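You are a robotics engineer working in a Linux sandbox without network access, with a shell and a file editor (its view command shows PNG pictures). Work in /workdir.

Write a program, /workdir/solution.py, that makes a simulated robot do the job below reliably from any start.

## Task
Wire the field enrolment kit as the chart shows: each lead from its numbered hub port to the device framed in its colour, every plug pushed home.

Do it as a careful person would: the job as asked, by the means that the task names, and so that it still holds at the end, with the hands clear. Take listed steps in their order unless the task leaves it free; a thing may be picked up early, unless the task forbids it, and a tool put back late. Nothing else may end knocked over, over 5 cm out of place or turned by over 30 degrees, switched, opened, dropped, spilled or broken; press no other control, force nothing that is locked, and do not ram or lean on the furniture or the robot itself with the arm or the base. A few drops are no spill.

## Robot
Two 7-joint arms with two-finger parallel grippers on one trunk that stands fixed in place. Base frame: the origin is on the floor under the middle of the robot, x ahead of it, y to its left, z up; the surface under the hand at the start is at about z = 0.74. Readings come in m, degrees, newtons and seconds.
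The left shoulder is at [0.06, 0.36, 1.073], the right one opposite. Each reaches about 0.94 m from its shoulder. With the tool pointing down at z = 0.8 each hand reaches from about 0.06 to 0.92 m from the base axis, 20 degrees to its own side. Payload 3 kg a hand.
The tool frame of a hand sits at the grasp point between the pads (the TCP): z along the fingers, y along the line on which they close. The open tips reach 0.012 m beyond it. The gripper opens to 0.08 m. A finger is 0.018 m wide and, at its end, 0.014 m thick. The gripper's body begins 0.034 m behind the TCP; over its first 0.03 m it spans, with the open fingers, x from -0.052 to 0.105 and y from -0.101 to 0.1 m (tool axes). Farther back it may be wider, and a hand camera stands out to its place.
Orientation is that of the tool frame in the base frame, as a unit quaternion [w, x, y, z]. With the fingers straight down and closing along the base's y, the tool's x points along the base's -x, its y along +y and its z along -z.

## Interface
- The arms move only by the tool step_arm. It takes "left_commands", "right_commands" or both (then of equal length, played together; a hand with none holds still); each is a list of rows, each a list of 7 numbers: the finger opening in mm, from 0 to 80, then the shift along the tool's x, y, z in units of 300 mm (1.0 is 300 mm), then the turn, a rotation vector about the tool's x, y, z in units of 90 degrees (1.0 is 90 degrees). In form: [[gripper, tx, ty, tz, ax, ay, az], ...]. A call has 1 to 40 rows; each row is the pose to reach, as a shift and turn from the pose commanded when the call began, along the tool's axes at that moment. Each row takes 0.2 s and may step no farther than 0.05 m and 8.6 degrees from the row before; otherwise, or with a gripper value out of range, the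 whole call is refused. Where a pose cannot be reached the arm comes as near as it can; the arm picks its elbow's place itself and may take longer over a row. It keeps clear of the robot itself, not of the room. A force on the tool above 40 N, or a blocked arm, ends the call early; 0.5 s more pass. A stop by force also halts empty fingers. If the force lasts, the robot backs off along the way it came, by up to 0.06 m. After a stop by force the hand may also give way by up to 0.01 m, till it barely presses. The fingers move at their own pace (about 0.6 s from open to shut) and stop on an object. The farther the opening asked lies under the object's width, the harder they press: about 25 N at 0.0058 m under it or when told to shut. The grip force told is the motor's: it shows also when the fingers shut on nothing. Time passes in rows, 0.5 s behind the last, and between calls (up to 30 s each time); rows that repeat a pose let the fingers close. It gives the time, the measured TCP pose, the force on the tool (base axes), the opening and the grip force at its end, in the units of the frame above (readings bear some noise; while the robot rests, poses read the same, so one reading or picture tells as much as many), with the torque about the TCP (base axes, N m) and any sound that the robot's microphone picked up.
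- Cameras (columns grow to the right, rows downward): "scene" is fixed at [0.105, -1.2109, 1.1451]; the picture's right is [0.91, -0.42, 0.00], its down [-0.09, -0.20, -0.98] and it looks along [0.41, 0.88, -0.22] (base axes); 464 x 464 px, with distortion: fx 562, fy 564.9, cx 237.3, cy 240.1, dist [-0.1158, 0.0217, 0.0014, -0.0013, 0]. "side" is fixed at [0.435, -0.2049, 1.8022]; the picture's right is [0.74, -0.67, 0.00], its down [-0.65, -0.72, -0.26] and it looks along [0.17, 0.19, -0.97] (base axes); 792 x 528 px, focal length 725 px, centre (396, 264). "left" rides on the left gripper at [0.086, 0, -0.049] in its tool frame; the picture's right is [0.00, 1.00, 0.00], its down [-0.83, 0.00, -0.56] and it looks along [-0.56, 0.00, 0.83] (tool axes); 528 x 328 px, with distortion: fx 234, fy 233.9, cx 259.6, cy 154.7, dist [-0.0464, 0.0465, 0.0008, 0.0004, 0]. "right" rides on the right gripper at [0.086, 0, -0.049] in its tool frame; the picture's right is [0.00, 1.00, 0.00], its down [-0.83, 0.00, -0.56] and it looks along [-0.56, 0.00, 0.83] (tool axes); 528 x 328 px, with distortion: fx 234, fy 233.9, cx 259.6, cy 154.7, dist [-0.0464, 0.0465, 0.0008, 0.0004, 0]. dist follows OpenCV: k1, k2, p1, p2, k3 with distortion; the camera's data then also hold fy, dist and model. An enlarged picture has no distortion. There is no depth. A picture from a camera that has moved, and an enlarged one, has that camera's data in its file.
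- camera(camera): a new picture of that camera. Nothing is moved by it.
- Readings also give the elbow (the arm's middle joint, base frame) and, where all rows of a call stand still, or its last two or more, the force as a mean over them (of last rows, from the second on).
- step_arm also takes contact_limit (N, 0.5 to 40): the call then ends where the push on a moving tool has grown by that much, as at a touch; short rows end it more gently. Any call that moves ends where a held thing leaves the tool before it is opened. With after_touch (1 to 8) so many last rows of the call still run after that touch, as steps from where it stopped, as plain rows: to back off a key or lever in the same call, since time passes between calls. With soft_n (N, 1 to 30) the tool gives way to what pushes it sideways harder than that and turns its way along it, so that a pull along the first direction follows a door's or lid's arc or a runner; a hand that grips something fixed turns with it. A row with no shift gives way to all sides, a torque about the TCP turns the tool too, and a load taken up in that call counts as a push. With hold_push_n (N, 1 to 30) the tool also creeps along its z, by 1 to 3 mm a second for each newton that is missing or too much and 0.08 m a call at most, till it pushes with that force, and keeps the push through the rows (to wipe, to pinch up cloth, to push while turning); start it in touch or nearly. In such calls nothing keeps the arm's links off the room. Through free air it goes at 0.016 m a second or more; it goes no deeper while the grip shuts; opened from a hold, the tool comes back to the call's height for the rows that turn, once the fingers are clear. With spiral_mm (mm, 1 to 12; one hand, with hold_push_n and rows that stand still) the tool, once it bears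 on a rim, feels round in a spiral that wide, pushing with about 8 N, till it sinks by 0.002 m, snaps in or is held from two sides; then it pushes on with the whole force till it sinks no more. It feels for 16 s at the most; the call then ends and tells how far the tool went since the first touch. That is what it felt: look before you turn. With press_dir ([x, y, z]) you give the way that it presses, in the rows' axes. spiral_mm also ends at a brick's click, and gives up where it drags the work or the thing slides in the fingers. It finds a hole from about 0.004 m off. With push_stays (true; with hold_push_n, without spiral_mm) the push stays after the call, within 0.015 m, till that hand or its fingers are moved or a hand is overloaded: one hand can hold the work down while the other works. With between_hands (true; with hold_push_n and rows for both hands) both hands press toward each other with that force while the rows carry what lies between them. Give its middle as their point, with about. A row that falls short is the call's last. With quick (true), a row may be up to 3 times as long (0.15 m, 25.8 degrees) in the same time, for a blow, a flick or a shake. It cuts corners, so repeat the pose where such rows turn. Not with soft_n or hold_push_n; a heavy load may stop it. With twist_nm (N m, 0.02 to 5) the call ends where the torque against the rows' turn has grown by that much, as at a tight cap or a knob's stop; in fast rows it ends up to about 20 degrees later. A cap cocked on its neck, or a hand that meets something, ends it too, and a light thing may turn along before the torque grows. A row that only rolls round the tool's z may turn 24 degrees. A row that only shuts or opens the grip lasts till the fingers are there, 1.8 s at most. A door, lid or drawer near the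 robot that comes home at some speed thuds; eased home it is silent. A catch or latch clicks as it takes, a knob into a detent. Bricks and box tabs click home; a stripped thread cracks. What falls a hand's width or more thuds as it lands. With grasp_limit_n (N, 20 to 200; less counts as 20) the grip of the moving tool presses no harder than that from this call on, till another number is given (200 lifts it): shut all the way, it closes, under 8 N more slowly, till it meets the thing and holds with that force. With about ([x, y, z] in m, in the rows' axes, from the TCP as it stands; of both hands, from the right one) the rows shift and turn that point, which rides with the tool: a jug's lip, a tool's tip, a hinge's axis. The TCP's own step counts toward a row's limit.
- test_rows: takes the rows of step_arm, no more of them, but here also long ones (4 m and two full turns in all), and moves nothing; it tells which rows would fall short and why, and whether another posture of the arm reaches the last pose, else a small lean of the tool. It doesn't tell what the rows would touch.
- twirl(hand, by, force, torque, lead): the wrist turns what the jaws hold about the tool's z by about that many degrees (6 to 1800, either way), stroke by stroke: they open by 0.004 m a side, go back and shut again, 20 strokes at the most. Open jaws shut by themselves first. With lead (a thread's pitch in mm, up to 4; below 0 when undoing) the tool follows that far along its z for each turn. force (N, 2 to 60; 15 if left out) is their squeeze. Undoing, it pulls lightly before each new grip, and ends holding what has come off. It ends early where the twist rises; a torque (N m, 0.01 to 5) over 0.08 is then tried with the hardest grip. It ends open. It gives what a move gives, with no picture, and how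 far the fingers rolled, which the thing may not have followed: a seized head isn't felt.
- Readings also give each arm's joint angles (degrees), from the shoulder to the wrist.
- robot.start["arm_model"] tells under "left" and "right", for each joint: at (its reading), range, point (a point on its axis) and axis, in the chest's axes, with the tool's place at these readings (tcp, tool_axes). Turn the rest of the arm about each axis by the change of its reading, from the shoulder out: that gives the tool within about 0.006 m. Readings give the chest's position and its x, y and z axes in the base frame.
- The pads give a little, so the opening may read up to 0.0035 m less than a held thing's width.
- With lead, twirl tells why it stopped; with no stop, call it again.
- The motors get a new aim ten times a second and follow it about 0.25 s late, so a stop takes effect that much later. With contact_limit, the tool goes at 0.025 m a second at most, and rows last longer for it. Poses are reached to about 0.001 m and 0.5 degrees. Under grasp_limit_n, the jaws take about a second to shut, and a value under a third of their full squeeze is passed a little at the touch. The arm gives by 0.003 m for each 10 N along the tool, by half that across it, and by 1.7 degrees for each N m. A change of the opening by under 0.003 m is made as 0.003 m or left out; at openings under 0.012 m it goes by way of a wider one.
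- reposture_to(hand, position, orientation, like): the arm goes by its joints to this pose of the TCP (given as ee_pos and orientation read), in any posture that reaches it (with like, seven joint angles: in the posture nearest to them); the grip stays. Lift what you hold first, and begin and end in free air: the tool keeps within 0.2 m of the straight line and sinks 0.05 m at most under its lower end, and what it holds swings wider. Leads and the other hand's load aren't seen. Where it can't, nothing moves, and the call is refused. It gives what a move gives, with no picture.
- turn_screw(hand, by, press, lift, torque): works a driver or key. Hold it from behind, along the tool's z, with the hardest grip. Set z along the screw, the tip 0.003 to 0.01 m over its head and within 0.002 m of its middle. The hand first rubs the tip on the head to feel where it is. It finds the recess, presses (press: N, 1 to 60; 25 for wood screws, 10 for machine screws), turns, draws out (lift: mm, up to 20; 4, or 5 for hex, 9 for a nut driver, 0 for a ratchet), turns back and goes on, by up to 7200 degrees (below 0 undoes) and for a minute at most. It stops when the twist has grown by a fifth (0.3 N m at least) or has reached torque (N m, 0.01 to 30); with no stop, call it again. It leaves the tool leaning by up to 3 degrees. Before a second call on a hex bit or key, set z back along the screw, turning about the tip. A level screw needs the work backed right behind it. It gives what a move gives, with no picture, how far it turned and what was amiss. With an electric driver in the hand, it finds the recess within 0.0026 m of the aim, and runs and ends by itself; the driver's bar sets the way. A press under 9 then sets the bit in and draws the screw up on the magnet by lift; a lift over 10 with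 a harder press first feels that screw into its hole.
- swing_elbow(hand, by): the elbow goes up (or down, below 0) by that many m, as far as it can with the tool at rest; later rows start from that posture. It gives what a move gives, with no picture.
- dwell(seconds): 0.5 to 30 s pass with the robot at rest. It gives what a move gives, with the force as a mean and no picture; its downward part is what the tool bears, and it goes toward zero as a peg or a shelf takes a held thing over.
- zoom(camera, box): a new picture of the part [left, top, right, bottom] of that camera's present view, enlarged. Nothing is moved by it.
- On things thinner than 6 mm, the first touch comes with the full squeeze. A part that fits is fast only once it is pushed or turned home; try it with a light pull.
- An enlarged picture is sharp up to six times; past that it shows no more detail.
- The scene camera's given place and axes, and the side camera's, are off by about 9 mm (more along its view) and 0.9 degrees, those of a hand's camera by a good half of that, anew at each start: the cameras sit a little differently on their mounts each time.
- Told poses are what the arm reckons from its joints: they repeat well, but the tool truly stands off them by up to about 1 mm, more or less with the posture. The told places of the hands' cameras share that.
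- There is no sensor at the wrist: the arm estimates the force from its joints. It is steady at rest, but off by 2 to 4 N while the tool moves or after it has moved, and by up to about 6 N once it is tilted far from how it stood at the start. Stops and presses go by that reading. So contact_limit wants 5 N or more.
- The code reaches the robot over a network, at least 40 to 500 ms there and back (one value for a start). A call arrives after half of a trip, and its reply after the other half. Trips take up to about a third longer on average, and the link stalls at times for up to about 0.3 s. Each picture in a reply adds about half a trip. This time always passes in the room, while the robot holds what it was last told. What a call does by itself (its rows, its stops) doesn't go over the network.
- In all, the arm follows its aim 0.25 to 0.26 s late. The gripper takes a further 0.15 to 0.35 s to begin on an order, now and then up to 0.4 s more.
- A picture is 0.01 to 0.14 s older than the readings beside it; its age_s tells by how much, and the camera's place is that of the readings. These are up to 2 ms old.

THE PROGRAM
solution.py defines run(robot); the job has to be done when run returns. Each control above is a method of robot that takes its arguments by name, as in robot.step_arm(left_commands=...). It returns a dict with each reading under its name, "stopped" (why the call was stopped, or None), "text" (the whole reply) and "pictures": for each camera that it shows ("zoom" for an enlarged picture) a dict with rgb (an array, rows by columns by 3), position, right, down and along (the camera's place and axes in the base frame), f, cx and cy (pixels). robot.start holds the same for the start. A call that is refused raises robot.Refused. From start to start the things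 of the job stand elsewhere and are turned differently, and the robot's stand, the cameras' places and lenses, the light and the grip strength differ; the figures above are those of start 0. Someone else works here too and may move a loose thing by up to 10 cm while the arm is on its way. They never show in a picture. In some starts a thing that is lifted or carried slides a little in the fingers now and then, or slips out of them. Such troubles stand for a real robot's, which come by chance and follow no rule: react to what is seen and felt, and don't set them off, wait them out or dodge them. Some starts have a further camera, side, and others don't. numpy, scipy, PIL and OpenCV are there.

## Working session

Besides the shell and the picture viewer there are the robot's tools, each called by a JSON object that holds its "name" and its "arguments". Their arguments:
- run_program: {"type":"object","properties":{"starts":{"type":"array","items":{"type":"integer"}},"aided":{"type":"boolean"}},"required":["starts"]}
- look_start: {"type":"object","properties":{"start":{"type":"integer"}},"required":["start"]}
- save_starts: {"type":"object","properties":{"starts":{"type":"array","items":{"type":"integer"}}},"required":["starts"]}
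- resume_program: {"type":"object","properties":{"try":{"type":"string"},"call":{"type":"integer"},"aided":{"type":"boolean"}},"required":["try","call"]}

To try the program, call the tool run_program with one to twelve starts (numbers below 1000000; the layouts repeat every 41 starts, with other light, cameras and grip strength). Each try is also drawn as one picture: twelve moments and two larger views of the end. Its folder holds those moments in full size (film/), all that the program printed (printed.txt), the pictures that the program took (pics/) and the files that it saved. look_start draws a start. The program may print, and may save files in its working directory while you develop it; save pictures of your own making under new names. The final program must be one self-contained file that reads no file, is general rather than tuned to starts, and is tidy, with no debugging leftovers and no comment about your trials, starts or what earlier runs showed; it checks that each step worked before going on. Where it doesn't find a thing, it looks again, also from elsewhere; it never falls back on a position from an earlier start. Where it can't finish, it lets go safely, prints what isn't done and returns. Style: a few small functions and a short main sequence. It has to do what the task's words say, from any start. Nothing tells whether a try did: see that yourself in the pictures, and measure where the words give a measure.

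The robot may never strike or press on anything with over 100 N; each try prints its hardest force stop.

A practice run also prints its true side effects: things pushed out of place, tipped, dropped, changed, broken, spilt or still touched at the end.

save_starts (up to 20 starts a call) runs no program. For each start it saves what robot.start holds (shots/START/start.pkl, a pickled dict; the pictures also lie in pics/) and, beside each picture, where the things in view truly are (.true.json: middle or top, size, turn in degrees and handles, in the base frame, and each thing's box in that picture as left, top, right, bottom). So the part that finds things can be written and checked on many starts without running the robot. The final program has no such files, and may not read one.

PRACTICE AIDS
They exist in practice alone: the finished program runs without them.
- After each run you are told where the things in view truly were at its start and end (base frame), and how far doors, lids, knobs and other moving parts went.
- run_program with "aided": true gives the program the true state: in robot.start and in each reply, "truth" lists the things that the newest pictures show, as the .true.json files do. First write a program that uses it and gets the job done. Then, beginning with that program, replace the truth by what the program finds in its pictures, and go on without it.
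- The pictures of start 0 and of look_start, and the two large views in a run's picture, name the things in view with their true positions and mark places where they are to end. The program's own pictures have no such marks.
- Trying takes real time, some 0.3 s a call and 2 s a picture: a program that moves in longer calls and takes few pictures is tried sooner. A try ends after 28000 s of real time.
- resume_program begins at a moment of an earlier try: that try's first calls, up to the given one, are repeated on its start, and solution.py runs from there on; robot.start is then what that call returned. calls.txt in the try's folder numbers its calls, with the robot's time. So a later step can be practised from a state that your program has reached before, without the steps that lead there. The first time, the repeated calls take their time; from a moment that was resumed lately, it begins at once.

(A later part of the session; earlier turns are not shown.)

```bash
cd /workdir && cat src/c_scene.py
```

```text
# ---------------------------------------------------------------- seeing the leads

def nearest_colour(tint, centre):
    """The index in KINDS of the vivid colour that lies in the same direction from this centre as a tint, or -1."""
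    turns = np.stack([np.abs(np.angle((tint - centre) * np.conj(kind.tint - centre))) if name != "white"
                      else np.full(tint.shape, np.inf) for name, kind in KINDS.items()])
    return np.where(turns.min(0) < 0.6, turns.argmin(0), -1)


def lead_masks(top, table):
    """For each colour, how surely (0 to 1) each pixel of a top view shows that lead."""
    tint, light = chroma(top, table)
    white, strength = KINDS["white"].tint, np.abs(tint)
    # A thin cord's tint is mixed with the table's, and that of a plug's glossy top with white.
    plain = np.where(light > 0.15, nearest_colour(tint, 0), -1)
    glossy = np.where((light > 0.3) & (strength > 0.17) & (np.abs(tint - white) > 0.2), nearest_colour(tint, white), -1)
    masks = {}
    for index, (name, kind) in enumerate(KINDS.items()):
        face = cv2.morphologyEx(np.uint8(glossy == index), cv2.MORPH_OPEN, np.ones((7, 7))) > 0
        plain[face] = -1
        masks[name] = face
    for index, (name, kind) in enumerate(KINDS.items()):
        masks[name] = np.maximum(masks[name], np.clip((strength / abs(kind.tint) - 0.4) / 0.3, 0, 1) * (plain == index))
    bare = ((strength < 0.16) & (light > 0.3)).astype(np.float32)[..., None]
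    share = cv2.blur(bare, (51, 51))
    pale, bright = chroma(top, (cv2.blur(top * bare, (51, 51)) + 0.02 * table) / (share[..., None] + 0.02))
    masks["white"] = (np.clip((-pale.real - 0.06) / 0.07, 0, 1) * np.clip((bright - 0.85) / 0.25, 0, 1)
                      * (strength < 0.48) * (np.abs(tint.imag) < 0.11) * (share > 0.2))
    return masks


def along(plug, forward, sideways):
    """Points (x, y) given ahead of and to the left of a plug's middle."""
    cos, sin = direction(plug.heading)
    return np.stack([plug.x + forward * cos - sideways * sin, plug.y + forward * sin + sideways * cos], -1)


class Scene:
    """A map of the table in front of the kit, in millimetres: a mask for each lead, and the loose plugs."""

    def __init__(self, xs=(-0.34, -0.002), ys=(-0.58, 0.58)):
        self.points = mesh(np.arange(*xs, 0.001), np.arange(*ys, 0.001), 0.0055)
        self.masks = {name: np.zeros(self.points.shape[:2], np.float32) for name in KINDS}
        self.seen_from = np.full(self.points.shape[:2], np.inf)
        self.plugs = []

    def read(self, mask, points):
        index = np.moveaxis((points - self.points[0, 0, :2]) / 0.001, -1, 0)
        return ndimage.map_coordinates(mask, index, order=1)

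    def others(self, colour):
        return np.max([mask for name, mask in self.masks.items() if name != colour], 0)

    def without(self, plug):
        rest = copy.copy(self)
        rest.plugs = [other for other in self.plugs if other != plug]
        return rest

    def add(self, view):
        top = view.sample(self.points)
        visible = ndimage.minimum_filter(top.sum(2), 5) > 0
        distance = np.where(visible, np.linalg.norm(self.points - view.origin, axis=-1), np.inf)
        closer, self.seen_from = distance < self.seen_from, np.minimum(distance, self.seen_from)
        for name, mask in lead_masks(top, table_colour(view)).items():
            mask = (mask * visible).astype(np.float32)
            self.masks[name][closer] = mask[closer]
            self.plugs += self.find_plugs(name, mask, view)
        kept = []
        for plug in sorted(self.plugs, key=lambda each: -each.score):
            if all(np.hypot(plug.x - other.x, plug.y - other.y) > (0.024 if plug.colour == other.colour else 0.008)
                   for other in kept):
                kept.append(plug)
        self.plugs = kept
        return self

    def find_plugs(self, colour, mask, view):
        bulk = cv2.GaussianBlur(mask, (0, 0), 4.0)
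        peaks = np.argwhere((bulk == cv2.dilate(bulk, np.ones((21, 21)))) & (bulk > 0.55))
        peaks = sorted(peaks, key=lambda peak: -bulk[tuple(peak)])[:8]
        kind = KINDS[colour]
        plugs = [self.fit_plug(colour, mask, view, *self.points[tuple(peak)][:2], *section)
                 for peak in peaks for section in ((kind.width, kind.height), (kind.height, kind.width))]
        return [plug for plug in plugs if plug.score > 0.6]

    def fit_plug(self, colour, mask, view, x, y, width, height):
        """Fit the outline of a plug's body, with the cord leaving it at the back, to a lead's mask."""
        smear = (np.array([x, y]) - view.origin[:2]) / view.origin[2] * (height / 2 - 0.001)
        unit, heading = np.linspace(-1, 1, 5), 0.0
        for reach, swing, count in ((0.009, 180, 37), (0.003, 12, 9), (0.001, 3, 7)):
            shifts = np.linspace(-reach, reach, 7)
            trials = mesh(x + shifts, y + shifts, heading + np.linspace(-swing, swing, count)).reshape(-1, 3)
            plugs = Plug(colour, *trials.T[..., None], 0)
            cos, sin = direction(plugs.heading)
            long = HALF_BODY + np.abs(smear[0] * cos + smear[1] * sin)
            wide = width / 2 + np.abs(smear[1] * cos - smear[0] * sin)

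            def mean(forward, sideways):
                return self.read(mask, along(plugs, forward, sideways)).mean(1)

            def edges(gap):
                ends = np.array([-0.36, 0.36]) * width
                return (mean(0.011 * unit, wide + gap) + mean(0.011 * unit, -wide - gap)
                        + 0.4 * mean(long + gap, ends) + mean(-long - gap, ends)) / 3.4

            cord = mean(-0.030 + 0.008 * unit, 0.0) - mean(0.034 + 0.006 * unit, 0.0)
            scores = 0.55 * edges(-0.0015) + 0.25 * mean(0.012 * unit, 0.0) - 0.6 * edges(0.002) + 0.2 * cord
            x, y, heading = trials[scores.argmax()]
        return Plug(colour, x, y, wrap(heading), scores.max())

    def trace(self, plug, length=0.16):
        """Points every 4 mm along the cord behind a plug."""
        points, heading = [along(plug, -0.024, 0.0)], plug.heading + 180
        across = np.linspace(-0.006, 0.006, 13)
        while len(points) * 0.004 < length:
            ahead = Plug(plug.colour, *points[-1], heading, 0)
            weight = self.read(self.masks[plug.colour], along(ahead, 0.004, across))
            offset = weight @ across / (weight.sum() + 0.5)
            points.append(along(ahead, 0.004, offset))
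            heading += 0.3 * np.degrees(offset / 0.004)
        return np.array(points)


def sees_plug_in(view, colour, y):
    """Whether a plug of this colour stands out from the socket at y."""
    kind = KINDS[colour]
    top = mesh(np.linspace(-0.027, -0.019, 5), y + np.linspace(-0.3, 0.3, 5) * kind.width, PORT_Z + kind.height / 2)
    tint, light = chroma(view.sample(top), table_colour(view))
    alike = np.abs(tint - kind.tint) < 0.33
    return np.mean(alike & (light > (0.9 if colour == "white" else 0.42))) > 0.55


def edge_contrast(view, points, step):
    """How sharply (0 to 1) the colour changes across these points, in the direction of the step."""
    sides = np.array([view.sample(points + step), view.sample(points - step)])
    change = np.log((sides[0] + 12) / (sides[1] + 12)) * (sides.sum(-1, keepdims=True) > 0).all(0)
    size = np.linalg.norm(change - 0.6 * change.mean(-1, keepdims=True), axis=-1)
    return np.minimum(size / 0.25, 0.85) + 0.15 * size / (size + 0.3)


def see_held(view, pivot, middle, kind):
    """By how much a held plug sits higher (m) and tips its nose up (degrees) about a pivot than it should."""
    view.rgb = cv2.GaussianBlur(view.rgb, (0, 0), 1.2)
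    trials = mesh(np.arange(-0.007, 0.007, 0.00025), [-0.0012, 0.0, 0.0012], np.arange(-12, 60)).reshape(-1, 3)
    lift, aside, tilt = trials.T
    cos, sin = direction(tilt)

    def line(forward, up):
        x, _, z = middle - pivot + [forward, 0, up]
        points = pivot + np.stack([x * cos - z * sin, aside, x * sin + z * cos + lift], -1)
        return points[:, None] + mesh(0.0, kind.width * np.array([-0.38, -0.31, 0.31, 0.38]), 0.0)

    long, high, step = HALF_BODY - 0.0008, kind.height / 2 - 0.0003, np.array([0, 0, 0.0005])
    edges = edge_contrast(view, line(long, high), step) + edge_contrast(view, line(-long, -high), step)
    inside = np.log(12 + view.sample(np.hstack([line(long, high - 0.001), line(0, high), line(-long, high),
                                                line(-long, 0), line(-long, 0.001 - high)])))
    mottle = np.linalg.norm((inside - inside.mean(-1, keepdims=True)).std(1), axis=-1)
    best = np.argmax(edges.mean(1) - 2 * mottle - 0.007 * np.abs(tilt) - 25 * np.abs(lift))
    return lift[best], tilt[best]
```

```bash
cd /workdir && cat src/d_act.py
```

```text
# ---------------------------------------------------------------- the job's state

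class Job:
    """The hands and the sockets' places and states. A socket is (colour, "hub" or "device")."""

    def __init__(self, hands, chart, devices):
        self.hands, self.chart = hands, chart
        self.sockets = {(colour, "hub"): y for colour, y in zip(chart, PORT_Y)}
        self.sockets.update({(colour, "device"): y for colour, y in devices.items()})
        self.filled, self.pushed_home = set(), set()
        self.attempts = {socket: [] for socket in self.sockets}

    def unfinished(self):
        return [socket for socket in self.sockets if socket not in self.filled & self.pushed_home]

    def loose_ends(self, colour):
        return 2 - sum(socket[0] == colour for socket in self.filled)

    def clearance(self, pose, opening):
        """The least distance (m) between a hand in this pose and the kit with its plugs."""
        span, unit = opening / 2 + 0.014, np.linspace(-1, 1, 21)
        outline = [mesh([-0.009, 0.009], span * unit, [0.012, -0.01]),
                   mesh([-0.020, 0.0, 0.020], 0.101 * unit, [-0.034, -0.05, -0.07, -0.09]),
                   mesh(-0.036 + 0.016 * unit, [-0.02, 0.0, 0.02], [-0.046, -0.06]),
                   mesh([0.06, 0.085, 0.105], [-0.03, 0.0, 0.03], [-0.04, -0.07])]
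        points = pose[:3] + np.vstack([part.reshape(-1, 3) for part in outline]) @ tool_axes(*pose[3:]).T
        blocks = [(0.0, 0.0, 0.16, HUB_HEIGHT)]
        blocks += [(0.0, y, 0.036, KINDS[colour].device) for (colour, end), y in self.sockets.items() if end != "hub"]
        blocks += [(-0.031, self.sockets[socket], KINDS[socket[0]].width / 2, PORT_Z + 0.0065) for socket in self.filled]
        return min(np.max([front - points[:, 0], np.abs(points[:, 1] - y) - half, points[:, 2] - top], 0).min()
                   for front, y, half, top in blocks)


def survey(job):
    """Map the leads and see which sockets are filled; look again from elsewhere while a plug is missing."""
    scene, job.filled = Scene(), set()
    first = 1 if min(job.hands, key=lambda hand: abs(hand.pose[1])).pose[1] > 0 else -1
    places = [(-0.165, 0.25 * first, 0.28), (-0.165, -0.25 * first, 0.28), (-0.14, 0.0, 0.24),
              (-0.11, 0.36, 0.2), (-0.11, -0.36, 0.2), (-0.24, 0.3, 0.24), (-0.24, -0.3, 0.24)]
    for count, place in enumerate(places):
        sure = [plug.colour for plug in scene.plugs if plug.score > 0.68]
        if count >= 2 and all(sure.count(colour) >= job.loose_ends(colour) for colour in KINDS):
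            break
        pose = np.array([*place, 0, -15, 0])
        hand = max(job.hands, key=lambda each: each.spare_reach(pose))
        travel(job, hand, pose, grip=80)
        view = hand.look()
        scene.add(view)
        job.filled |= {socket for socket, y in job.sockets.items()
                       if job.attempts[socket] and sees_plug_in(view, socket[0], y)}
    scene.plugs = [plug for colour in KINDS
                   for plug in [each for each in scene.plugs if each.colour == colour][:job.loose_ends(colour)]]
    return scene


def make_way(job, hand, y):
    for other in job.hands:
        if other is not hand and other.side * (other.pose[1] - y) < 0.42:
            other.park()


def travel(job, hand, *poses, **options):
    """Move the empty hand over the kit and the leads to the first pose and on. Returns whether it got there."""
    goal = np.array(poses[0])
    make_way(job, hand, goal[1])
    for again in (False, True):
        if again or abs(hand.reading("joint angles")[2]) > 70:
            hand.unwind()
        height = max(0.125, min(hand.pose[2], goal[2]))
        hand.move([*hand.pose[:2], max(hand.pose[2], height)], [*goal[:2], max(goal[2], height), *goal[3:]], *poses,
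                  hold=1, **options)
        if hand.off_by(poses[-1]) < 0.005:
            return True
    return False


# ---------------------------------------------------------------- picking up

# A hold: the hand's pitch, its place back from and to the left of a plug's middle, and its spin from the plug's heading.
Hold = namedtuple("Hold", "pitch back left spin cost")
Grasp = namedtuple("Grasp", "hand pose opening back left spin cost")
SOCKET_HOLDS = [Hold(pitch, back, 0.0, 0, cost) for pitch, back, cost in
                ((14, 0.006, 0.0), (14, 0.010, 0.1), (24, 0.007, 0.1), (24, 0.011, 0.15), (32, 0.009, 0.25))]
# These only serve to lay a plug elsewhere: a pinch on its two end faces, which gets at a plug right beside
# the kit, and holds from the front or on the cord.
HOLDS = SOCKET_HOLDS + [Hold(pitch, 0.0, -way * offset, 90 * way, cost) for way in (1, -1)
                        for pitch, offset, cost in ((25, 0.0085, 0.9), (32, 0.0102, 1.0), (32, 0.0135, 1.1))]
HOLDS += [Hold(14, back, 0.0, spin, 1.2 + abs(back) * 5)
          for back in (-0.009, 0.003, 0.044, 0.06, 0.076, 0.092) for spin in (0, 180)]


def on_cord(hold):
    return hold.back > HALF_BODY


def on_ends(hold):
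    return abs(hold.spin) == 90


def fits_socket(hold):
    return hold.spin == 0 and 0.005 < hold.back < HALF_BODY


def girth(hold, kind):
    return 2 * HALF_BODY if on_ends(hold) else CORD_WIDTH if on_cord(hold) else kind.width


def low_edge(pitch, roll=0.0, opening=0.0):
    """How far the fingertips' lowest edge lies under the TCP."""
    cos, sin = direction(pitch)
    return 0.012 * cos + 0.009 * sin + (opening / 2 + 0.014) * abs(direction(roll)[1])


def plugs_within(scene, frame, forward, sideways):
    """Whether a plug reaches into a box that is given ahead of and to both sides of a frame."""
    for plug in scene.plugs:
        kind = KINDS[plug.colour]
        outline = along(plug, np.linspace(-0.019, HALF_BODY + 0.6 * kind.tip, 14)[:, None],
                        np.linspace(-0.5, 0.5, 5) * kind.width).reshape(-1, 2)
        ahead, left = ((outline - [frame.x, frame.y]) @ turn("z", frame.heading)[:2, :2]).T
        if ((forward[0] < ahead) & (ahead < forward[1]) & (np.abs(left) < sideways)).any():
            return True
    return False


def pose_at(spot, grasp):
    """The hand's pose that lays the held plug on a spot."""
    yaw = grasp.pose[3] + wrap(spot.heading + grasp.spin - grasp.pose[3])
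    return np.array([*along(spot, -grasp.back, grasp.left), grasp.pose[2], yaw, grasp.pose[4], 0])


def socket_pose(job, socket, grasp, gap=0.0):
    """The hand's pose with the held plug's body this far before its socket."""
    rise = grasp.pose[2] - KINDS[socket[0]].height / 2
    return np.array([-gap - HALF_BODY - grasp.back, job.sockets[socket], PORT_Z + rise, 0, grasp.pose[4], 0])


def can_insert(job, socket, grasp):
    home = socket_pose(job, socket, grasp)
    return (fits_socket(grasp) and home[4] > 5 and grasp.hand.spare_reach(home) > -0.002
            and job.clearance(home, KINDS[socket[0]].width) > 0.001)


def hold_place(scene, plug, hold):
    """The hand's place and yaw for this hold."""
    if not on_cord(hold):
        return Plug(plug.colour, *along(plug, -hold.back, hold.left), plug.heading + hold.spin, 0)
    cord, index = scene.trace(plug), round((hold.back - 0.024) / 0.004)
    ahead = cord[index - 2] - cord[index + 2]
    return Plug(plug.colour, *cord[index], np.degrees(np.arctan2(ahead[1], ahead[0])) + hold.spin, 0)


def plan_hold(scene, cords, plug, hold):
    """The hand's place, its opening, the fingertips' height and the cost of the other cords there; or None."""
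    kind, place, pads = KINDS[plug.colour], hold_place(scene, plug, hold), np.linspace(-0.007, 0.013, 10)[:, None]
    opening = girth(hold, kind) + (0.007 if on_ends(hold) else 0.005)
    reach, across = opening / 2 + 0.0145, np.linspace(-1, 1, 31)
    if plugs_within(scene.without(plug), place, pads[[0, -1], 0], reach):
        return None
    if on_ends(hold):
        over = scene.read(cords, along(plug, 0.022 * across[:, None] - 0.011, 0.3 * kind.width * across)).mean()
        return place, opening, kind.height - 0.0058 - 0.6 * (abs(hold.left) - 0.0095), 20 * over
    under = scene.read(cords, along(place, pads, reach * across)).mean()
    over = scene.read(cords, along(place, pads, 0.3 * girth(hold, kind) * across)).mean()
    if on_cord(hold):
        return place, opening, 0.0005, 12 * under + 8 * over
    return place, opening, 0.004 if under > 0.02 else 0.001, 2 * under + 8 * over


def plan_grasps(job, scene, plug, socket, holds=HOLDS):
    """The ways to take this plug for this socket, the best first."""
    cords, grasps = scene.others(plug.colour), []
    for hold in holds:
        plan = plan_hold(scene, cords, plug, hold)
        for hand, lean in itertools.product(job.hands, (0, 4) if fits_socket(hold) else (0,)) if plan else ():
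            place, opening, height, crowding = plan
            yaw = wrap(place.heading + 45 * hand.side) - 45 * hand.side
            roll = -lean * np.sign(direction(yaw)[1])
            pose = np.array([place.x, place.y, height + low_edge(hold.pitch, roll, opening), yaw, hold.pitch, roll])
            if hand.spare_reach(pose) > 0 and job.clearance(pose, opening) > (0.001 if on_ends(hold) else 0.003):
                grasp = Grasp(hand, pose, opening, *hold[1:])
                spare = min(hand.spare_reach(socket_pose(job, socket, grasp)), hand.spare_reach(pose))
                tried = job.attempts[socket].count((hand, hold.back, hold.spin))
                relay = fits_socket(grasp) and not can_insert(job, socket, grasp)
                cost = hold.cost + crowding + 0.01 * lean + 0.35 * tried + 0.9 * relay - 0.3 * spare
                grasps.append(grasp._replace(cost=cost))
    return sorted(grasps, key=lambda grasp: grasp.cost)


def grips(hand, size, give=0.0017):
    """Whether the shut fingers hold something of this size."""
    return -give < hand.reading("opening") - size < give - 0.001


def holding(grasp, kind):
    if on_ends(grasp) or on_cord(grasp):
        return grips(grasp.hand, girth(grasp, kind), 0.003)
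    return grips(grasp.hand, kind.width) or grips(grasp.hand, kind.height)


def look_closely(job, plug, socket, grasp):
    """Look at the plug from close by. Returns a grasp like this one that fits what is seen now, or None."""
    hand = grasp.hand
    if not travel(job, hand, aim([plug.x, plug.y, 0.005], grasp.pose[3], 14, 0.16), grip=1000 * grasp.opening):
        return None
    scene = Scene((max(plug.x - 0.14, -0.37), min(plug.x + 0.14, -0.002)), (plug.y - 0.14, plug.y + 0.14))
    seen = [each for each in scene.add(hand.look()).plugs
            if each.colour == plug.colour and np.hypot(each.x - plug.x, each.y - plug.y) < 0.02]
    return next((each for plug in seen[:1] for each in plan_grasps(job, scene, plug, socket) if each.hand is hand
                 and each.cost < grasp.cost + 0.8 and abs(each.pose[3] - grasp.pose[3]) < 45), None)


def pick(grasp, kind):
    """Come down on the plug and take it. Returns the grasp as it came out, or None."""
    hand, above = grasp.hand, grasp.pose + [0, 0, 0.016, 0, 0, 0]
    hand.move(above + [0, 0, 0.035, 0, 0, 0], above, grip=1000 * grasp.opening, hold=1)
    if hand.off_by(above) < 0.003:
        hand.move(grasp.pose, step=0.004, contact_limit=7)
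    if hand.off_by(grasp.pose) < (0.011 if on_ends(grasp) else 0.007):
        hand.shift(grip=0, hold=1, touching=True)
        if holding(grasp, kind):
            return grasp._replace(pose=hand.measured())
        hand.shift(grip=1000 * grasp.opening, hold=1)
    hand.shift(dz=0.06)
    return None


# ---------------------------------------------------------------- plugging in and laying down

def carry(job, hand, goal):
    """Take the held plug to a pose before the kit, by a way that lays the slack cord down without a twist."""
    start, across = hand.pose, goal[1] - hand.pose[1]
    make_way(job, hand, goal[1])
    bight = [min(start[0] + 0.25 * abs(across), -0.1), start[1] + 0.4 * across, 0.062, 0.4 * start[3]]
    front = [np.clip(start[0], -0.2, -0.15), goal[1], 0.06, *goal[3:]]
    hand.move([*start[:2], 0.04], bight, front, goal, step=0.03, hold=1)
    return hand.off_by(goal) < 0.005


def regauge(grasp, kind):
    """The grasp, corrected by a picture of how the plug really sits between the fingers."""
    hand = grasp.hand
    pose = hand.measured()
    pivot = pose[:3] + 0.008 * tool_axes(*pose[3:])[:, 2]
    middle = pose[:3] + [grasp.back, 0, kind.height / 2 - grasp.pose[2]]
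    lift, tilt = see_held(hand.look([170, 195, 362, 314]), pivot, middle, kind)
    if abs(tilt) <= 5:
        return grasp._replace(pose=grasp.pose - [0, 0, lift + 0.02 * direction(tilt)[1], 0, 0, 0])
    back, _, up = middle - pivot + turn("y", tilt) @ (pivot - pose[:3] + [0, 0, lift])
    return grasp._replace(back=back, pose=np.array([*grasp.pose[:2], kind.height / 2 - up, 0, pose[4] - tilt, 0]))


def push_home(hand, rim):
    """Push the plug ever harder until it snaps in, unless its tip stays on the socket's rim."""
    for force in (16, 20, 24, 28, 31, 33):
        x = hand.measured()[0]
        if hand.snapped or (force > 24 and x < rim + 0.004):
            break
        hand.move([x + force / 3300], step=0.004, hold=1, touching=True)
    return hand.snapped


def let_go(hand, kind):
    hand.move(hand.measured()[:1], touching=True)
    hand.shift(grip=1000 * kind.width + 6, hold=1)
    hand.move(hand.pose[:3] + [-0.004, 0, 0.02], hand.pose[:3] + [-0.02, 0, 0.06])


def plug_in(job, socket, grasp):
    """Carry the held plug to its socket and push it home. Returns the grasp as it is now."""
    hand, kind = grasp.hand, KINDS[socket[0]]
    arrived = carry(job, hand, socket_pose(job, socket, grasp, kind.tip + 0.022))
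    for feel in (False, True):
        if not arrived or not grips(hand, kind.width):
            break
        grasp = regauge(grasp, kind)
        if not can_insert(job, socket, grasp):
            break
        rim, hand.snapped = socket_pose(job, socket, grasp, kind.tip), False
        hand.move(rim - [0.012, 0, 0, 0, 0, 0], rim - [0.005, 0, 0, 0, 0, 0], hold=1)
        hand.move(socket_pose(job, socket, grasp), step=0.002, contact_limit=7)
        if feel:
            hand.shift(hold=9, hold_push_n=18, spiral_mm=4, press_dir=tool_axes(*hand.pose[3:])[0].tolist())
            hand.pose = hand.measured()
        if push_home(hand, rim[0]):
            let_go(hand, kind)
            job.pushed_home.add(socket)
            break
        hand.move([rim[0] - 0.008], rim - [0.022, 0, 0, 0, 0, 0], step=0.01, hold=1)
    return grasp


def reseat(job, socket):
    """Take hold of a plug that sits in its socket without having been heard to snap in, and push it home."""
    kind = KINDS[socket[0]]
    job.filled.remove(socket)
    for hand, pitch in itertools.product(job.hands, (14, 24, 32)):
        grasp = Grasp(hand, np.array([0, 0, 0.001 + low_edge(pitch), 0, pitch, 0]), 0, 0.009, 0, 0, 0)
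        pose = socket_pose(job, socket, grasp, 0.002)
        if can_insert(job, socket, grasp) and travel(job, hand, pose + [-0.004, 0, 0.03, 0, 0, 0],
                                                     grip=1000 * kind.width + 6):
            hand.move(pose, step=0.004, contact_limit=7)
            hand.shift(grip=0, hold=1, touching=True)
            if grips(hand, kind.width):
                hand.snapped = False
                push_home(hand, -np.inf)
                job.pushed_home.add(socket)
            return let_go(hand, kind)


def far_end(job, scene, plug):
    """Where the other end of this plug's lead is, and whether it is plugged in."""
    for socket in job.filled:
        if socket[0] == plug.colour:
            return np.array([-2 * HALF_BODY, job.sockets[socket]]), True
    ends = [[other.x, other.y] for other in scene.plugs if other.colour == plug.colour and other != plug]
    return np.array(ends[0] if ends else scene.trace(plug, CORD_SPAN)[-1]), False


def free_spot(job, scene, plug, socket, grasp, stretch):
    """The hand's pose that lays the held plug where it is easy to take again, with its cord stretched if asked."""
    hand, (anchor, plugged), spots = grasp.hand, far_end(job, scene, plug), []
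    cords, unit, room = scene.others(plug.colour), np.linspace(-1, 1, 13), 0.05 if stretch else 0.032
    taut = CORD_SPAN if stretch else np.hypot(plug.x - anchor[0], plug.y - anchor[1])
    for x, y in itertools.product(np.arange(-0.262, -0.11, 0.009), np.arange(-0.51, 0.52, 0.015)):
        span, outward = np.hypot(x - anchor[0], y - anchor[1]), np.degrees(np.arctan2(y - anchor[1], x - anchor[0]))
        if span > CORD_SPAN + 0.1 * (not plugged) or np.hypot(x - plug.x, y - plug.y) < 0.03:
            continue
        for heading in {outward} if stretch else {np.clip(plug.heading, -most, most) for most in (100, 50)}:
            spot = Plug(plug.colour, x, y, heading, 0)
            pose = pose_at(spot, grasp)
            under = scene.read(cords, along(spot, 0.03 * unit[:, None], 0.8 * room * unit)).mean(0)
            cost = (0.6 * np.linalg.norm(pose[:2] - hand.pose[:2]) + 0.002 * abs(wrap(heading - plug.heading))
                    + under.mean() + 3 * under[3:10].mean() + (4 if stretch else 1) * max(taut - span, 0))
            spots.append((cost, spot))
    for _, spot in sorted(spots):
        pose = pose_at(spot, grasp)
        if (hand.spare_reach(pose) > 0 and not plugs_within(scene, spot, (-0.036 - grasp.back, 0.036), room)
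                and job.clearance(pose, grasp.opening) > 0.003 + 0.03 * stretch
                and any(can_insert(job, socket, each) for each in plan_grasps(job, scene, spot, socket, HOLDS[:4]))):
            return pose
    return pose_at(plug, grasp)


def roll_flat(hand, kind):
    """Roll the plug between the fingers off its side with a rising stroke of one pad: one way, else the other."""
    low = np.array([*hand.pose[:2], 0.003 + low_edge(hand.pose[4])])
    for way in (1, -1):
        aside = way * np.append(direction(hand.pose[3] + 90), 0.0)
        start, low = low + (0.021 - kind.height / 2) * aside, low + 0.022 * aside
        hand.shift(grip=46, hold=2)
        hand.move(start, start + 0.03 * aside + [0, 0, 0.016], step=0.004)
        hand.move(hand.pose[:3] + [0, 0, 0.008], low + [0, 0, 0.024], low + [0, 0, 0.012], step=0.015)
        hand.move(low, step=0.004, contact_limit=7)
        hand.shift(grip=0, hold=1, touching=True)
        if not grips(hand, kind.height):
            break


def lay_down(job, scene, plug, socket, grasp):
    """Lay the held plug on a free spot. One that lay on its side is rolled flat there, with its cord stretched."""
    hand, kind = grasp.hand, KINDS[plug.colour]
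    grasp = grasp._replace(pose=np.array([*grasp.pose[:3], hand.pose[3], max(grasp.pose[4], -20), 0]))
    on_side = not (on_ends(grasp) or on_cord(grasp) or grips(hand, kind.width))
    pose = free_spot(job, scene.without(plug), plug, socket, grasp, on_side)
    make_way(job, hand, pose[1])
    x, y, z = hand.pose[:3]
    high = pose[2] + 0.03
    hand.move([x - 0.002, y, max(z, high - 0.012)], [min(x, -0.08), y, high], [*pose[:2], high, *pose[3:]],
              step=0.02, contact_limit=12)
    hand.move([*hand.pose[:2], pose[2]], step=0.004, contact_limit=7)
    if on_side and job.clearance(hand.pose, grasp.opening) > 0.03:
        roll_flat(hand, kind)
    hand.shift(grip=1000 * grasp.opening + 4, hold=3)
    hand.shift(dz=0.06)
```

```bash
cd /workdir && cat src/e_plan.py && cat src/xdev.py && cat b.sh st.sh lg.sh
```

```text
# ---------------------------------------------------------------- the order of work

def lies_over(scene, upper, lower):
    """How much more of the second cord than of the first is hidden where the two meet."""
    widths = [scene.masks[colour].sum(0) for colour in (upper, lower)]
    lines = []
    for colour, width in zip((upper, lower), widths):
        seen = np.flatnonzero(width > 2)
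        middle = np.arange(len(scene.points)) @ scene.masks[colour][:, seen] / width[seen]
        lines.append(np.interp(np.arange(len(width)), seen, middle, left=np.nan, right=np.nan))
    meeting = np.abs(lines[0] - lines[1]) < 2.5
    return np.minimum(widths[0], 4)[meeting].sum() - np.minimum(widths[1], 4)[meeting].sum()


def hub_order(job, scene):
    """The order for the hub ends that leaves no cord hooked round another."""
    ends = {}
    for colour in KINDS:
        plugs = sorted((plug for plug in scene.plugs if plug.colour == colour), key=lambda plug: -plug.y)
        ends[colour] = (plugs[0], plugs[-1]) if plugs else (Plug(colour, -0.2, 0, 0, 0),) * 2
    sides = {colour: np.sign(job.sockets[colour, "device"]) for colour in KINDS}
    wishes = []
    for one, other in itertools.combinations(KINDS, 2):
        (a, b), (c, d) = ends[one], ends[other]
        nearer = [np.interp(y, [b.y, a.y], [b.x, a.x]) > np.interp(y, [d.y, c.y], [d.x, c.x])
                  for y in (min(a.y, c.y), max(b.y, d.y))]
        if nearer[0] == nearer[1]:
            first = nearer[0]
        else:
            first = lies_over(scene, one, other) > 0
            if sides[one] != sides[other] and nearer[0] == (sides[one] < 0):
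                first = not first
        apart = abs(job.sockets[one, "hub"] - job.sockets[other, "hub"])
        weight = 0.3 if sides[one] == sides[other] else 1 + (apart / 0.1) ** 3
        wishes.append((one, other, weight) if first else (other, one, weight))
    return min(itertools.permutations(KINDS),
               key=lambda order: sum(weight for one, other, weight in wishes if order.index(one) > order.index(other)))


def loose_plugs(job, scene):
    """The loose plug for each empty socket: of a lead's two, the one on the device's side goes to the device."""
    plugs = {}
    for colour in KINDS:
        ends = sorted((plug for plug in scene.plugs if plug.colour == colour),
                      key=lambda plug: plug.y * job.sockets[colour, "device"])
        plugs.update(zip([(colour, end) for end in ("hub", "device") if (colour, end) not in job.filled], ends))
    return plugs


def handle(job, scene, plug, socket, grasp, insert):
    """Take a plug and plug it in if that is asked and the hold allows it; else lay it where it is easier to take."""
    kind, planned = KINDS[plug.colour], grasp
    grasp = look_closely(job, plug, socket, planned)
    job.attempts[socket].append((planned.hand, (grasp or planned).back, (grasp or planned).spin))
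    job.pushed_home.discard(socket)
    grasp = grasp and pick(grasp, kind)
    if grasp and insert and grips(grasp.hand, kind.width) and can_insert(job, socket, grasp):
        grasp = plug_in(job, socket, grasp)
    if grasp and socket not in job.pushed_home and grasp.hand.reading("opening") > 0.002:
        lay_down(job, scene, plug, socket, grasp)


def advance(job, scene, socket):
    """One attempt to bring a plug nearer to being home in this socket. Returns whether there was anything to try."""
    if socket in job.filled:
        job.attempts[socket].append(None)
        reseat(job, socket)
        return True
    plugs = loose_plugs(job, scene)
    if socket not in plugs:
        return False
    below = [other for other, plug in plugs.items()
             if plug.x > -0.07 and abs(plug.y - job.sockets[socket]) < 0.06 and len(job.attempts[other]) < 3]
    beside = [other for other, plug in plugs.items()
              if np.hypot(plug.x - plugs[socket].x, plug.y - plugs[socket].y) < 0.055]
    for each in below + [socket] + beside:
        grasps = plan_grasps(job, scene, plugs[each], each)
        if grasps and len(job.attempts[each]) < MOST_ATTEMPTS:
            handle(job, scene, plugs[each], each, grasps[0], each == socket)
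            return True
    return False


def wire(job, order):
    """Plug in the hub ends in this order and then the device ends; a stubborn one waits for the others."""
    sockets = [(colour, "hub") for colour in order]
    sockets += sorted(((colour, "device") for colour in KINDS), key=lambda socket: abs(job.sockets[socket]))
    while True:
        scene = survey(job)
        todo = [socket for socket in sockets if socket in job.unfinished() and len(job.attempts[socket]) < MOST_ATTEMPTS]
        todo.sort(key=lambda socket: len(job.attempts[socket]) // 6)
        if not any(advance(job, scene, socket) for socket in todo):
            return


def prepare(robot, hands):
    """Find the hub, the chart and the devices. Returns the job, or None."""
    if not find_hub(robot, hands):
        return None
    hands = [hand for hand in hands if calibrate(take_turn(hands, hand))]
    chart = hands and read_chart(hands[-1])
    devices = chart and find_devices(hands)
    return Job(hands, chart, devices) if devices else None


def withdraw(hand):
    """Set down whatever the hand still holds and take it clear of the kit."""
    with contextlib.suppress(hand.robot.Refused):
        if hand.grip == 0 and hand.reading("opening") > 0.002:
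            hand.move([min(hand.pose[0], -0.1)], [min(hand.pose[0], -0.1), hand.pose[1], 0.02], contact_limit=10)
            hand.shift(grip=30, hold=2)
        hand.park()


def run(robot):
    hands, job = [Hand(robot, "left"), Hand(robot, "right")], None
    try:
        job = prepare(robot, hands)
        if job:
            wire(job, hub_order(job, survey(job)))
    except robot.Refused as refusal:
        print("The robot refused a call:", refusal)
    for hand in hands:
        withdraw(hand)
    if job is None:
        print("Not done: the hub, its chart or the devices could not be made out; no lead is plugged in.")
        return
    for colour, end in job.unfinished():
        print(f"Not done: the {colour} lead is not home in its {end} socket.")

# ================================================================ dev
import time, pickle, inspect, base64
np.set_printoptions(suppress=True, linewidth=200, precision=4)
LIMIT = 4200
N = [0]; T0 = time.time(); G = {'t': 0}
def log(*a):
    with open('log.txt', 'a') as f: print('[%d t=%.0f r=%.0f]' % (N[0], G['t'], time.time() - T0), *a, file=f)
def mm(p): return '(' + ' '.join('%.1f' % (v * (1000 if i < 3 else 1)) for i, v in enumerate(p)) + ')'
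def ps(p): return '%s(%.0f %.0f %.0f %.2f)' % (p.colour[:3], p.x * 1e3, p.y * 1e3, p.heading, p.score)
def js(h): return 'J' + str(h.reading('joint angles').round().astype(int).tolist()).replace(' ', '')
def truth(job, *cols):
    h = job.hands[0]; out = []
    for t in h.robot.truth or []:
        if 'plug' in t['name'] and (not cols or t['name'].split()[0] in cols):
            c = turn('z', -h.frame[3]) @ (np.array(t['centre']) - h.frame[:3])
            out.append('%s%s y%.0f t%.0f' % (t['name'][:3], mm(c), wrap(t['yaw'] + 90), t['tilt']))
    log('TRUTH', '; '.join(out))
class Spy:
    def __init__(s, r):
        s.r = r; s.start = r.start; s.Refused = r.Refused; s.truth = r.start.get('truth')
    def __getattr__(s, k):
        f = getattr(s.r, k)
        def g(**kw):
            L = f(**kw); N[0] += 1; G['t'] = L.get('t', G['t'])
            if 'truth' in L and L['truth']: s.truth = L['truth']
            for l in L['text'].split('\n'):
                if not l.startswith(('t:', 'left_', 'right_', 'chest', 'left joints', 'right joints')) and 'stops so far' not in l and l.strip() and k in ('step_arm', 'reposture_to', 'swing_elbow') and 'as was asked' not in l and not l.startswith('done'):
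                    log('      >', l[:150])
            return L
        return g
_look = Hand.look
def look(s, box=None):
    v = _look(s, box)
    pickle.dump((v.picture, s.frame, s.mount, s.name, s.measured(), s.robot.truth, G.get('ctx')), open('p%03d_%s.pkl' % (N[0], inspect.stack()[1].function), 'wb'))
    return v
Hand.look = look
_move = Hand.move
def move(s, *w, **k):
    r = _move(s, *w, **k)
    if 'contact_limit' in k or 'hold_push_n' in k or k.get('touching') or not r:
        log('    ', s.name[0], 'to', mm(w[-1]), 'at', mm(s.measured()), 'F', s.force().round(0), 'op %.1f' % (1e3 * s.reading('opening')), '' if r else 'STOP')
    return r
Hand.move = move
def spy(name, before=None, after=None):
    f = globals()[name]
    def g(*a, **k):
        if name == 'survey' and time.time() - T0 > LIMIT: raise a[0].hands[0].robot.Refused('dev time limit')
        if before: log(name, before(*a, **k))
        r = f(*a, **k)
        if after: log(name, '->', after(r, *a))
        return r
    globals()[name] = g
def gs(g): return g and '%s %s b%.0f s%d c%.2f' % (g.hand.name[0], mm(g.pose), g.back * 1e3, g.spin, g.cost)
def _sv(r, job):
    G['job'] = job
    pickle.dump(dict(hands=[(h.name, h.frame, h.mount) for h in job.hands], chart=job.chart, sockets=job.sockets, done=job.filled & job.pushed_home, order=G.get('order'), plugs=[tuple(p) for p in r.plugs]), open('s%03d.pkl' % N[0], 'wb'))
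    now = sorted(r.plugs, key=lambda p: (p.y < 0, -p.x)); old = G.get('plugs', []); G['plugs'] = now
    same = lambda p, ps_: any(p.colour == q.colour and np.hypot(p.x - q.x, p.y - q.y) < 0.004 and abs(wrap(p.heading - q.heading)) < 8 for q in ps_)
    odd = [t for t in (job.hands[0].robot.truth or []) if 'plug' in t['name'] and 0.7475 < t['centre'][2] < 0.77]
    return '%d: ' % len(now) + ' '.join(ps(p) for p in now if not same(p, old)) + ''.join(' ^%s%.0f' % (t['name'][:3], (t['centre'][2] - .74) * 1e3) for t in odd)
spy('survey', None, _sv)
spy('calibrate', None, lambda r, h: (h.name, r, h.frame, h.mount))
spy('find_devices', None, lambda r, *a: r and {k: round(float(v) * 1e3, 1) for k, v in r.items()})
spy('read_chart', None, lambda r, *a: r)
spy('hub_order', None, lambda r, *a: G.update(order=r) or r)
spy('handle', lambda job, scene, plug, socket, g, ins: '%s %s %s %s' % (ps(plug), socket[1], gs(g), '' if ins else 'ASIDE'))
spy('look_closely', None, lambda r, *a: gs(r))
spy('pick', None, lambda r, g, k: 'ok' if r else 'MISS')
spy('plug_in', lambda job, socket, g: G.update(sock=socket) or socket, lambda r, job, socket, g: socket in job.pushed_home)
_rg = regauge
def regauge(g, kind):
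    G['ctx'] = (G['sock'], g.pose, g.back, 0); return _rg(g, kind)
spy('see_held', None, lambda r, *a: 'lift %.1f tilt %.0f' % (r[0] * 1e3, r[1]))
spy('lay_down', lambda job, scene, plug, *a: ps(plug))
spy('free_spot', None, lambda r, *a: (mm(r), a[-1]))
_un = Hand.unwind
def unwind(s):
    a = js(s); _un(s); log('unwind', s.name, a, js(s))
Hand.unwind = unwind
spy('roll_flat', None, lambda r, h, k: h.reading('opening'))
spy('reseat', lambda job, s: s)
STATE = None
MODE = None
_run = run
def run(robot):
    robot = Spy(robot)
    if STATE:
        st = pickle.loads(base64.b64decode(STATE)); N[0] = st['n']
        hands = []
        for name, frame, mount in st['hands']:
            h = Hand(robot, name); h.mount = mount; h.set_frame(frame); hands.append(h)
        job = Job(hands, st['chart'], {c: y for (c, e), y in st['sockets'].items() if e == 'device'}); job.pushed_home = set(st['done']); job.filled = set(st['done'])
        for s in st['done']: job.attempts[s].append(None)
        G['order'] = st['order']
        if 'experiment' in globals(): return experiment(job)
        order = st['order']
        if not order: order = hub_order(job, survey(job))
        wire(job, order)
        for h in job.hands: withdraw(h)
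    else:
        _run(robot); job = G.get('job')
    log('DONE', job and job.unfinished()); print('DONE', job and job.unfinished())
#!/bin/bash
cd /workdir; cat src/[a-f]_*.py "$@" > solution.py
#!/bin/bash
# st.sh RUN CALL [extra files]: build solution.py for a resume from that survey
cd /workdir; r=$(ls -d runs/$1*|head -1); n=$2; shift; shift
python3 - <<P > src/xstate.py
import pickle,base64
st=pickle.load(open('$r/s%03d.pkl'%$n,'rb')); st['n']=$n; st.pop('plugs',None)
print('STATE = %r'%base64.b64encode(pickle.dumps(st)).decode())
P
./b.sh src/xdev.py src/xstate.py "$@"
#!/bin/bash
# lg.sh RUN [from to]: condensed log
cd /workdir; for r in $([ -d runs/$1 ] && echo runs/$1 || ls -d runs/$1*); do [ -d $r ] || continue; echo "== $r"; awk -F'[[ ]' -v a=${2:-0} -v b=${3:-99999} '!/^\[/ || ($2>=a && $2<=b)' $([ -f $r/log.txt ] && echo $r/log.txt || echo $r/printed.txt) | sed -E 's/ t=[0-9]+ r=([0-9]+)\]/ \1]/; s/\.0([ )])/\1/g; s/ +/ /g' | cut -c1-${W:-230}; done
```

```bash
cd /workdir && ls runs | tail -30 && cat sm.py && python3 sm.py 024 | cut -c1-400 | head -120
```

```text
011_start0
012_start0
013_start0
014_start0
015_start0
016_start0
017_start0
018_start0
019_start0
020_start10
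020_start11
020_start13
020_start16
020_start3
020_start4
021_start3
022_start3
023_start3
024_start1
024_start10
024_start11
024_start13
024_start16
024_start25
024_start28
024_start3
024_start37
024_start39
024_start4
024_start5
#!/usr/bin/env python3
"""sm.py run [colour filter]: one line per attempt"""
import sys,re,glob
flt=sys.argv[2:] 
for r in sorted(glob.glob('runs/%s'%sys.argv[1]) or glob.glob('runs/%s*'%sys.argv[1])):
    if not glob.glob(r+'/log.txt'): continue
    out=[];cur=None
    for l in open(r+'/log.txt'):
        m=re.match(r'\[(\d+) t=(\d+) r=(\d+)\] (.*)',l)
        if not m: continue
        n,t,rr,x=m.groups(); x=x.strip()
        if x.startswith('handle'):
            a=re.match(r'handle (\S+ \S+ \S+) (\S+)\) (\w+) (\w) \(.*\) (b\S+ s\S+ c\S+) ?(\w*)',x); cur=['%s %s) %s %s %s %s'%(n,a[1],a[3][:3],a[4],a[5],a[6])]; out.append(cur)
        elif x.startswith('reseat'): cur=[n+' '+x]; out.append(cur)
        elif cur is None: continue
        elif x.startswith('look_closely -> None'): cur.append('NOLOOK')
        elif x.startswith('pick -> MISS'): cur.append('MISS')
        elif x.startswith('see_held'): cur.append('h'+x.split('lift ')[1].replace(' tilt ','/'))
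        elif x.startswith('plug_in ->'): cur.append('IN' if 'True' in x else 'FAIL')
        elif x.startswith('free_spot'): cur.append('lay'+('(side)' if 'True' in x else ''))
        elif x.startswith('roll_flat'): cur.append('rolled%.1f'%(1e3*float(x.split('->')[1])))
        elif x.startswith('>') and ('force' in x or 'blocked' in x): cur.append('FORCE')
        elif x.startswith('>') and ('left the' in x or 'slip' in x or 'thud' in x): cur.append('SLIP')
        elif x.startswith('>') and 'out of reach' in x and 'reach' not in cur: cur.append('reach')
    print('==',r,len(out),'attempts; real',rr,'s')
    for c in out:
        if not flt or any(f in ' '.join(c) for f in flt): print('  ',' '.join(c))
== runs/024_start1 67 attempts; real 4213 s
   50 blu(-35 375 82) hub l b0 s-90 c1.59  lay
   75 blu(-119 390 83) hub l b7 s0 c0.14  h-0.2/-1 IN
   106 whi(-71 274 77) hub l b0 s-90 c0.87  lay
   127 whi(-205 150 95) hub r b60 s0 c1.46  h-0.7/25 FAIL lay
   150 whi(-188 75 54) hub r b10 s0 c1.37  h0.0/-1 IN
   178 ora(-104 -293 -82) hub r b6 s0 c0.02  NOLOOK
   198 ora(-104 -293 -82) hub r b7 s0 c0.08  NOLOOK
   207 ora(-103 -293 -80) hub r b10 s0 c0.08  NOLOOK
   219 ora(-103 -293 -81) hub r b11 s0 c0.13  NOLOOK
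   231 ora(-103 -293 -81) hub r b9 s0 c0.23  NOLOOK
   243 ora(-103 -293 -80) hub r b6 s0 c0.37  NOLOOK
   255 red(-134 -344 -89) hub r b6 s0 c-0.02  h1.8/-2 h1.3/-2 IN
   289 yel(-166 307 94) hub r b6 s0 c-0.01  h0.5/1 IN
   309 pur(-227 289 93) hub r b6 s0 c-0.00  MISS
   322 pur(-227 289 90) hub l b6 s0 c0.01  MISS
   333 pur(-225 288 92) hub r b7 s0 c0.08  MISS
   346 pur(-226 289 90) hub r b10 s0 c0.11  MISS
   359 pur(-226 288 93) hub l b7 s0 c0.11  MISS
   370 pur(-225 289 93) hub l b7 s0 c0.11  MISS
   381 gre(-263 -198 -89) hub l b6 s0 c-0.02  h0.3/0 IN
   401 yel(-147 -277 -67) dev r b6 s0 c-0.03  lay(side) rolled16.2
   424 yel(-185 -490 -112) dev r b10 s0 c0.08  h-0.2/-1 IN
   443 ora(-118 249 93) dev l b6 s0 c0.03  h5.5/-4 FAIL lay
   458 ora(-117 244 75) dev r b6 s0 c0.04  h0.8/-2 h0.5/-1 IN
   490 whi(-27 -362 -79) dev r b0 s90 c0.84  lay
   503 whi(-109 -367 -107) dev r b6 s0 c0.03  h-1.0/0 IN
   522 gre(-268 384 75) dev l b6 s0 c-0.02  h0.3/0 IN
   541 blu(-93 -213 -20) dev r b6 s0 c0.03  h-1.5/1 IN
   559 red(-190 232 120) dev r b6 s0 c0.93  lay
   574 red(-172 267 110) dev r b7 s0 c1.03  lay
   594 red(-153 298 101) dev l b6 s0 c-0.00  h0.3/0 IN
   615 pur(-196 -250 -80) dev r b7 s0 c0.17  MISS
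   629 pur(-196 -250 -81) dev r b11 s0 c0.28  MISS
   643 pur(-196 -250 -80) dev r b9 s0 c0.34  MISS
   654 pur(-194 -249 -79) dev r b7 s0 c0.55  MISS
   670 pur(-195 -250 -79) dev r b11 s0 c0.60  MISS
   681 pur(-194 -250 -80) dev r b9 s0 c0.73  MISS
   692 ora(-105 -289 -81) hub r b44 s180 c1.39  lay
   708 ora(-218 -224 -28) hub l b6 s0 c0.01  lay(side) rolled10.1
   736 ora(-249 -219 -96) hub l b7 s0 c0.07  lay(side) rolled0.0 FORCE FORCE FORCE FORCE
   770 pur(-224 292 93) hub r b11 s0 c0.14  FORCE MISS FORCE
   801 ora(-102 -9 -86) dev l b10 s0 c0.73  NOLOOK
   808 ora(-110 100 -156) dev l b0 s90 c0.85  lay
   822 ora(-119 132 -116) dev l b7 s0 c0.10  lay(side) FORCE FORCE
   839 ora(-138 70 -136) dev l b7 s0 c0.08  NOLOOK
   846 ora(-125 -41 -90) hub l b7 s0 c0.56  NOLOOK
   856 ora(-125 -41 -90) hub l b11 s0 c0.65  NOLOOK
   864 ora(-125 -41 -91) hub l b6 s0 c0.79  NOLOOK
   874 pur(-225 294 91) hub l b11 s0 c0.21  MISS
   885 pur(-224 294 91) hub r b9 s0 c0.26  MISS
   900 pur(-225 294 91) hub l b9 s0 c0.27  MISS
   911 pur(-223 294 89) hub r b6 s0 c0.39  MISS
   926 pur(-223 293 91) hub l b6 s0 c0.37  MISS
   937 ora(-144 67 -137) dev l b11 s0 c0.18  NOLOOK
   944 ora(-144 67 -140) dev l b11 s0 c0.54  lay(side)
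   958 ora(-140 54 -152) dev l b6 s0 c0.80  NOLOOK
   965 ora(-140 54 -151) dev l b10 s0 c0.86  NOLOOK
   972 ora(-140 54 -152) dev l b6 s0 c1.15  NOLOOK
   979 ora(-140 54 -152) dev l b3 s180 c1.22  MISS
   991 pur(-186 -250 -76) dev r b7 s0 c0.91  MISS
   1002 pur(-186 -249 -75) dev r b6 s0 c1.00  MISS
   1013 pur(-185 -249 -76) dev r b0 s90 c0.99  lay
   1026 pur(-216 -270 -76) dev r b6 s0 c0.89  MISS
   1037 pur(-216 -271 -77) dev r b9 s0 c0.94  MISS
   1048 pur(-216 -271 -77) dev l b6 s0 c0.98  MISS
   1063 ora(-126 -46 -83) hub l b7 s0 c0.90  lay
   1080 ora(-175 -23 -71) hub l b9 s0 c0.21  lay(side) reach rolled0.0
== runs/024_start10 63 attempts; real 4203 s
   38 whi(-15 236 86) hub l b0 s-90 c0.94  lay reach
   51 whi(-140 223 102) hub r b6 s0 c0.32  h0.3/8 FAIL lay
   70 whi(-262 184 101) hub r b7 s0 c0.07  h-0.5/0 IN
   95 blu(-95 195 87) hub l b0 s-90 c1.47  lay
   108 blu(-128 209 86) hub l b6 s0 c0.09  h-0.7/0 IN
   135 ora(-136 -184 -99) hub l b6 s0 c0.39  NOLOOK
   145 ora(-135 -181 -99) hub l b7 s0 c0.87  NOLOOK
   155 ora(-136 -184 -98) hub l b6 s0 c0.71  NOLOOK
   167 ora(-135 -183 -100) hub l b7 s0 c1.16  NOLOOK
   177 ora(-135 -184 -97) hub l b10 s0 c1.22  NOLOOK
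   189 ora(-135 -184 -102) hub l b9 s0 c0.99  NOLOOK
   199 yel(-158 272 92) hub l b0 s-90 c0.85  lay
   217 yel(-117 267 93) hub l b6 s0 c-0.01  h0.3/1 IN
   245 red(-186 -273 -86) hub l b6 s0 c0.20  NOLOOK
   256 red(-185 -273 -84) hub r b6 s0 c0.29  NOLOOK
   270 red(-185 -274 -85) hub l b7 s0 c0.29  h-2.0/-11 h0.0/0 FAIL lay
   314 red(-114 -268 -83) hub l b10 s0 c0.08  h0.8/-4 IN
   343 pur(-227 249 92) hub r b6 s0 c0.10  MISS
   359 pur(-227 250 90) hub l b6 s0 c0.05  MISS
   375 pur(-228 250 90) hub r b7 s0 c0.16  MISS
   391 pur(-229 251 89) hub r b10 s0 c0.17  MISS
   407 pur(-230 252 90) hub l b7 s0 c0.16  MISS
   423 pur(-229 251 90) hub l b7 s0 c0.16  MISS
   439 gre(-270 -165 -96) hub l b6 s0 c0.23  h0.5/0 IN
   462 ora(-50 353 81) dev l b0 s-90 c0.83  lay
   478 ora(-119 357 81) dev l b6 s0 c0.01  h0.5/0 h0.3/1 FAIL lay
   515 ora(-153 360 82) dev l b10 s0 c0.08  h-2.0/-8 h0.3/0 FAIL lay
   552 ora(-118 359 81) dev l b10 s0 c0.08  h0.3/0 IN
   582 yel(-136 -382 -53) dev r b6 s0 c-0.04  h0.3/-1 IN
   604 gre(-195 388 84) dev l b6 s0 c-0.03  h-0.2/0 IN
   624 blu(-102 -397 -114) dev r b3 s180 c1.21  lay
   644 blu(-146 -398 -116) dev r b6 s0 c0.03  NOLOOK
   653 blu(-145 -399 -116) dev r b10 s0 c0.17  h0.5/0 IN
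   687 red(-183 282 85) dev l b6 s0 c-0.02  h-0.2/1 IN
   716 pur(-251 -269 -90) dev r b11 s0 c0.20  MISS
   740 pur(-250 -269 -91) dev r b0 s90 c0.86  lay
   766 pur(-217 -271 -88) dev r b11 s0 c0.20  MISS
   790 pur(-216 -272 -90) dev r b9 s0 c0.26  MISS
   814 pur(-215 -271 -87) dev r b11 s0 c0.55  MISS
   838 pur(-214 -271 -87) dev r b9 s0 c0.60  MISS
   862 ora(-168 -197 -102) hub r b-9 s180 c1.41  lay
   875 whi(-36 -309 -27) dev r b44 s0 c1.37  lay
   888 whi(-117 -371 -41) dev r b6 s0 c-0.04  h-1.2/0 IN
   907 ora(-141 -215 -37) hub r b-9 s180 c1.83  lay
   920 ora(-155 -201 -57) hub r b6 s0 c0.38  h-0.7/8 FAIL lay
   936 ora(-107 -159 -71) hub r b10 s0 c0.16  h-7.0/-10 h0.0/-2 FAIL lay
   966 ora(-50 -113 -45) hub l b92 s0 c3.70  MISS
   981 ora(-51 -114 -47) hub r b92 s0 c2.36  NOLOOK
   988 pur(-250 254 132) hub r b11 s0 c0.15  MISS
   1003 pur(-250 255 131) hub r b9 s0 c0.24  MISS
   1018 pur(-250 255 129) hub r b6 s0 c0.35  MISSTraceback (most recent call last):
  File "/workdir/sm.py", line 27, in <module>
    if not flt or any(f in ' '.join(c) for f in flt): print('  ',' '.join(c))
                                                      ~~~~~^^^^^^^^^^^^^^^^^^
BrokenPipeError: [Errno 32] Broken pipe
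```

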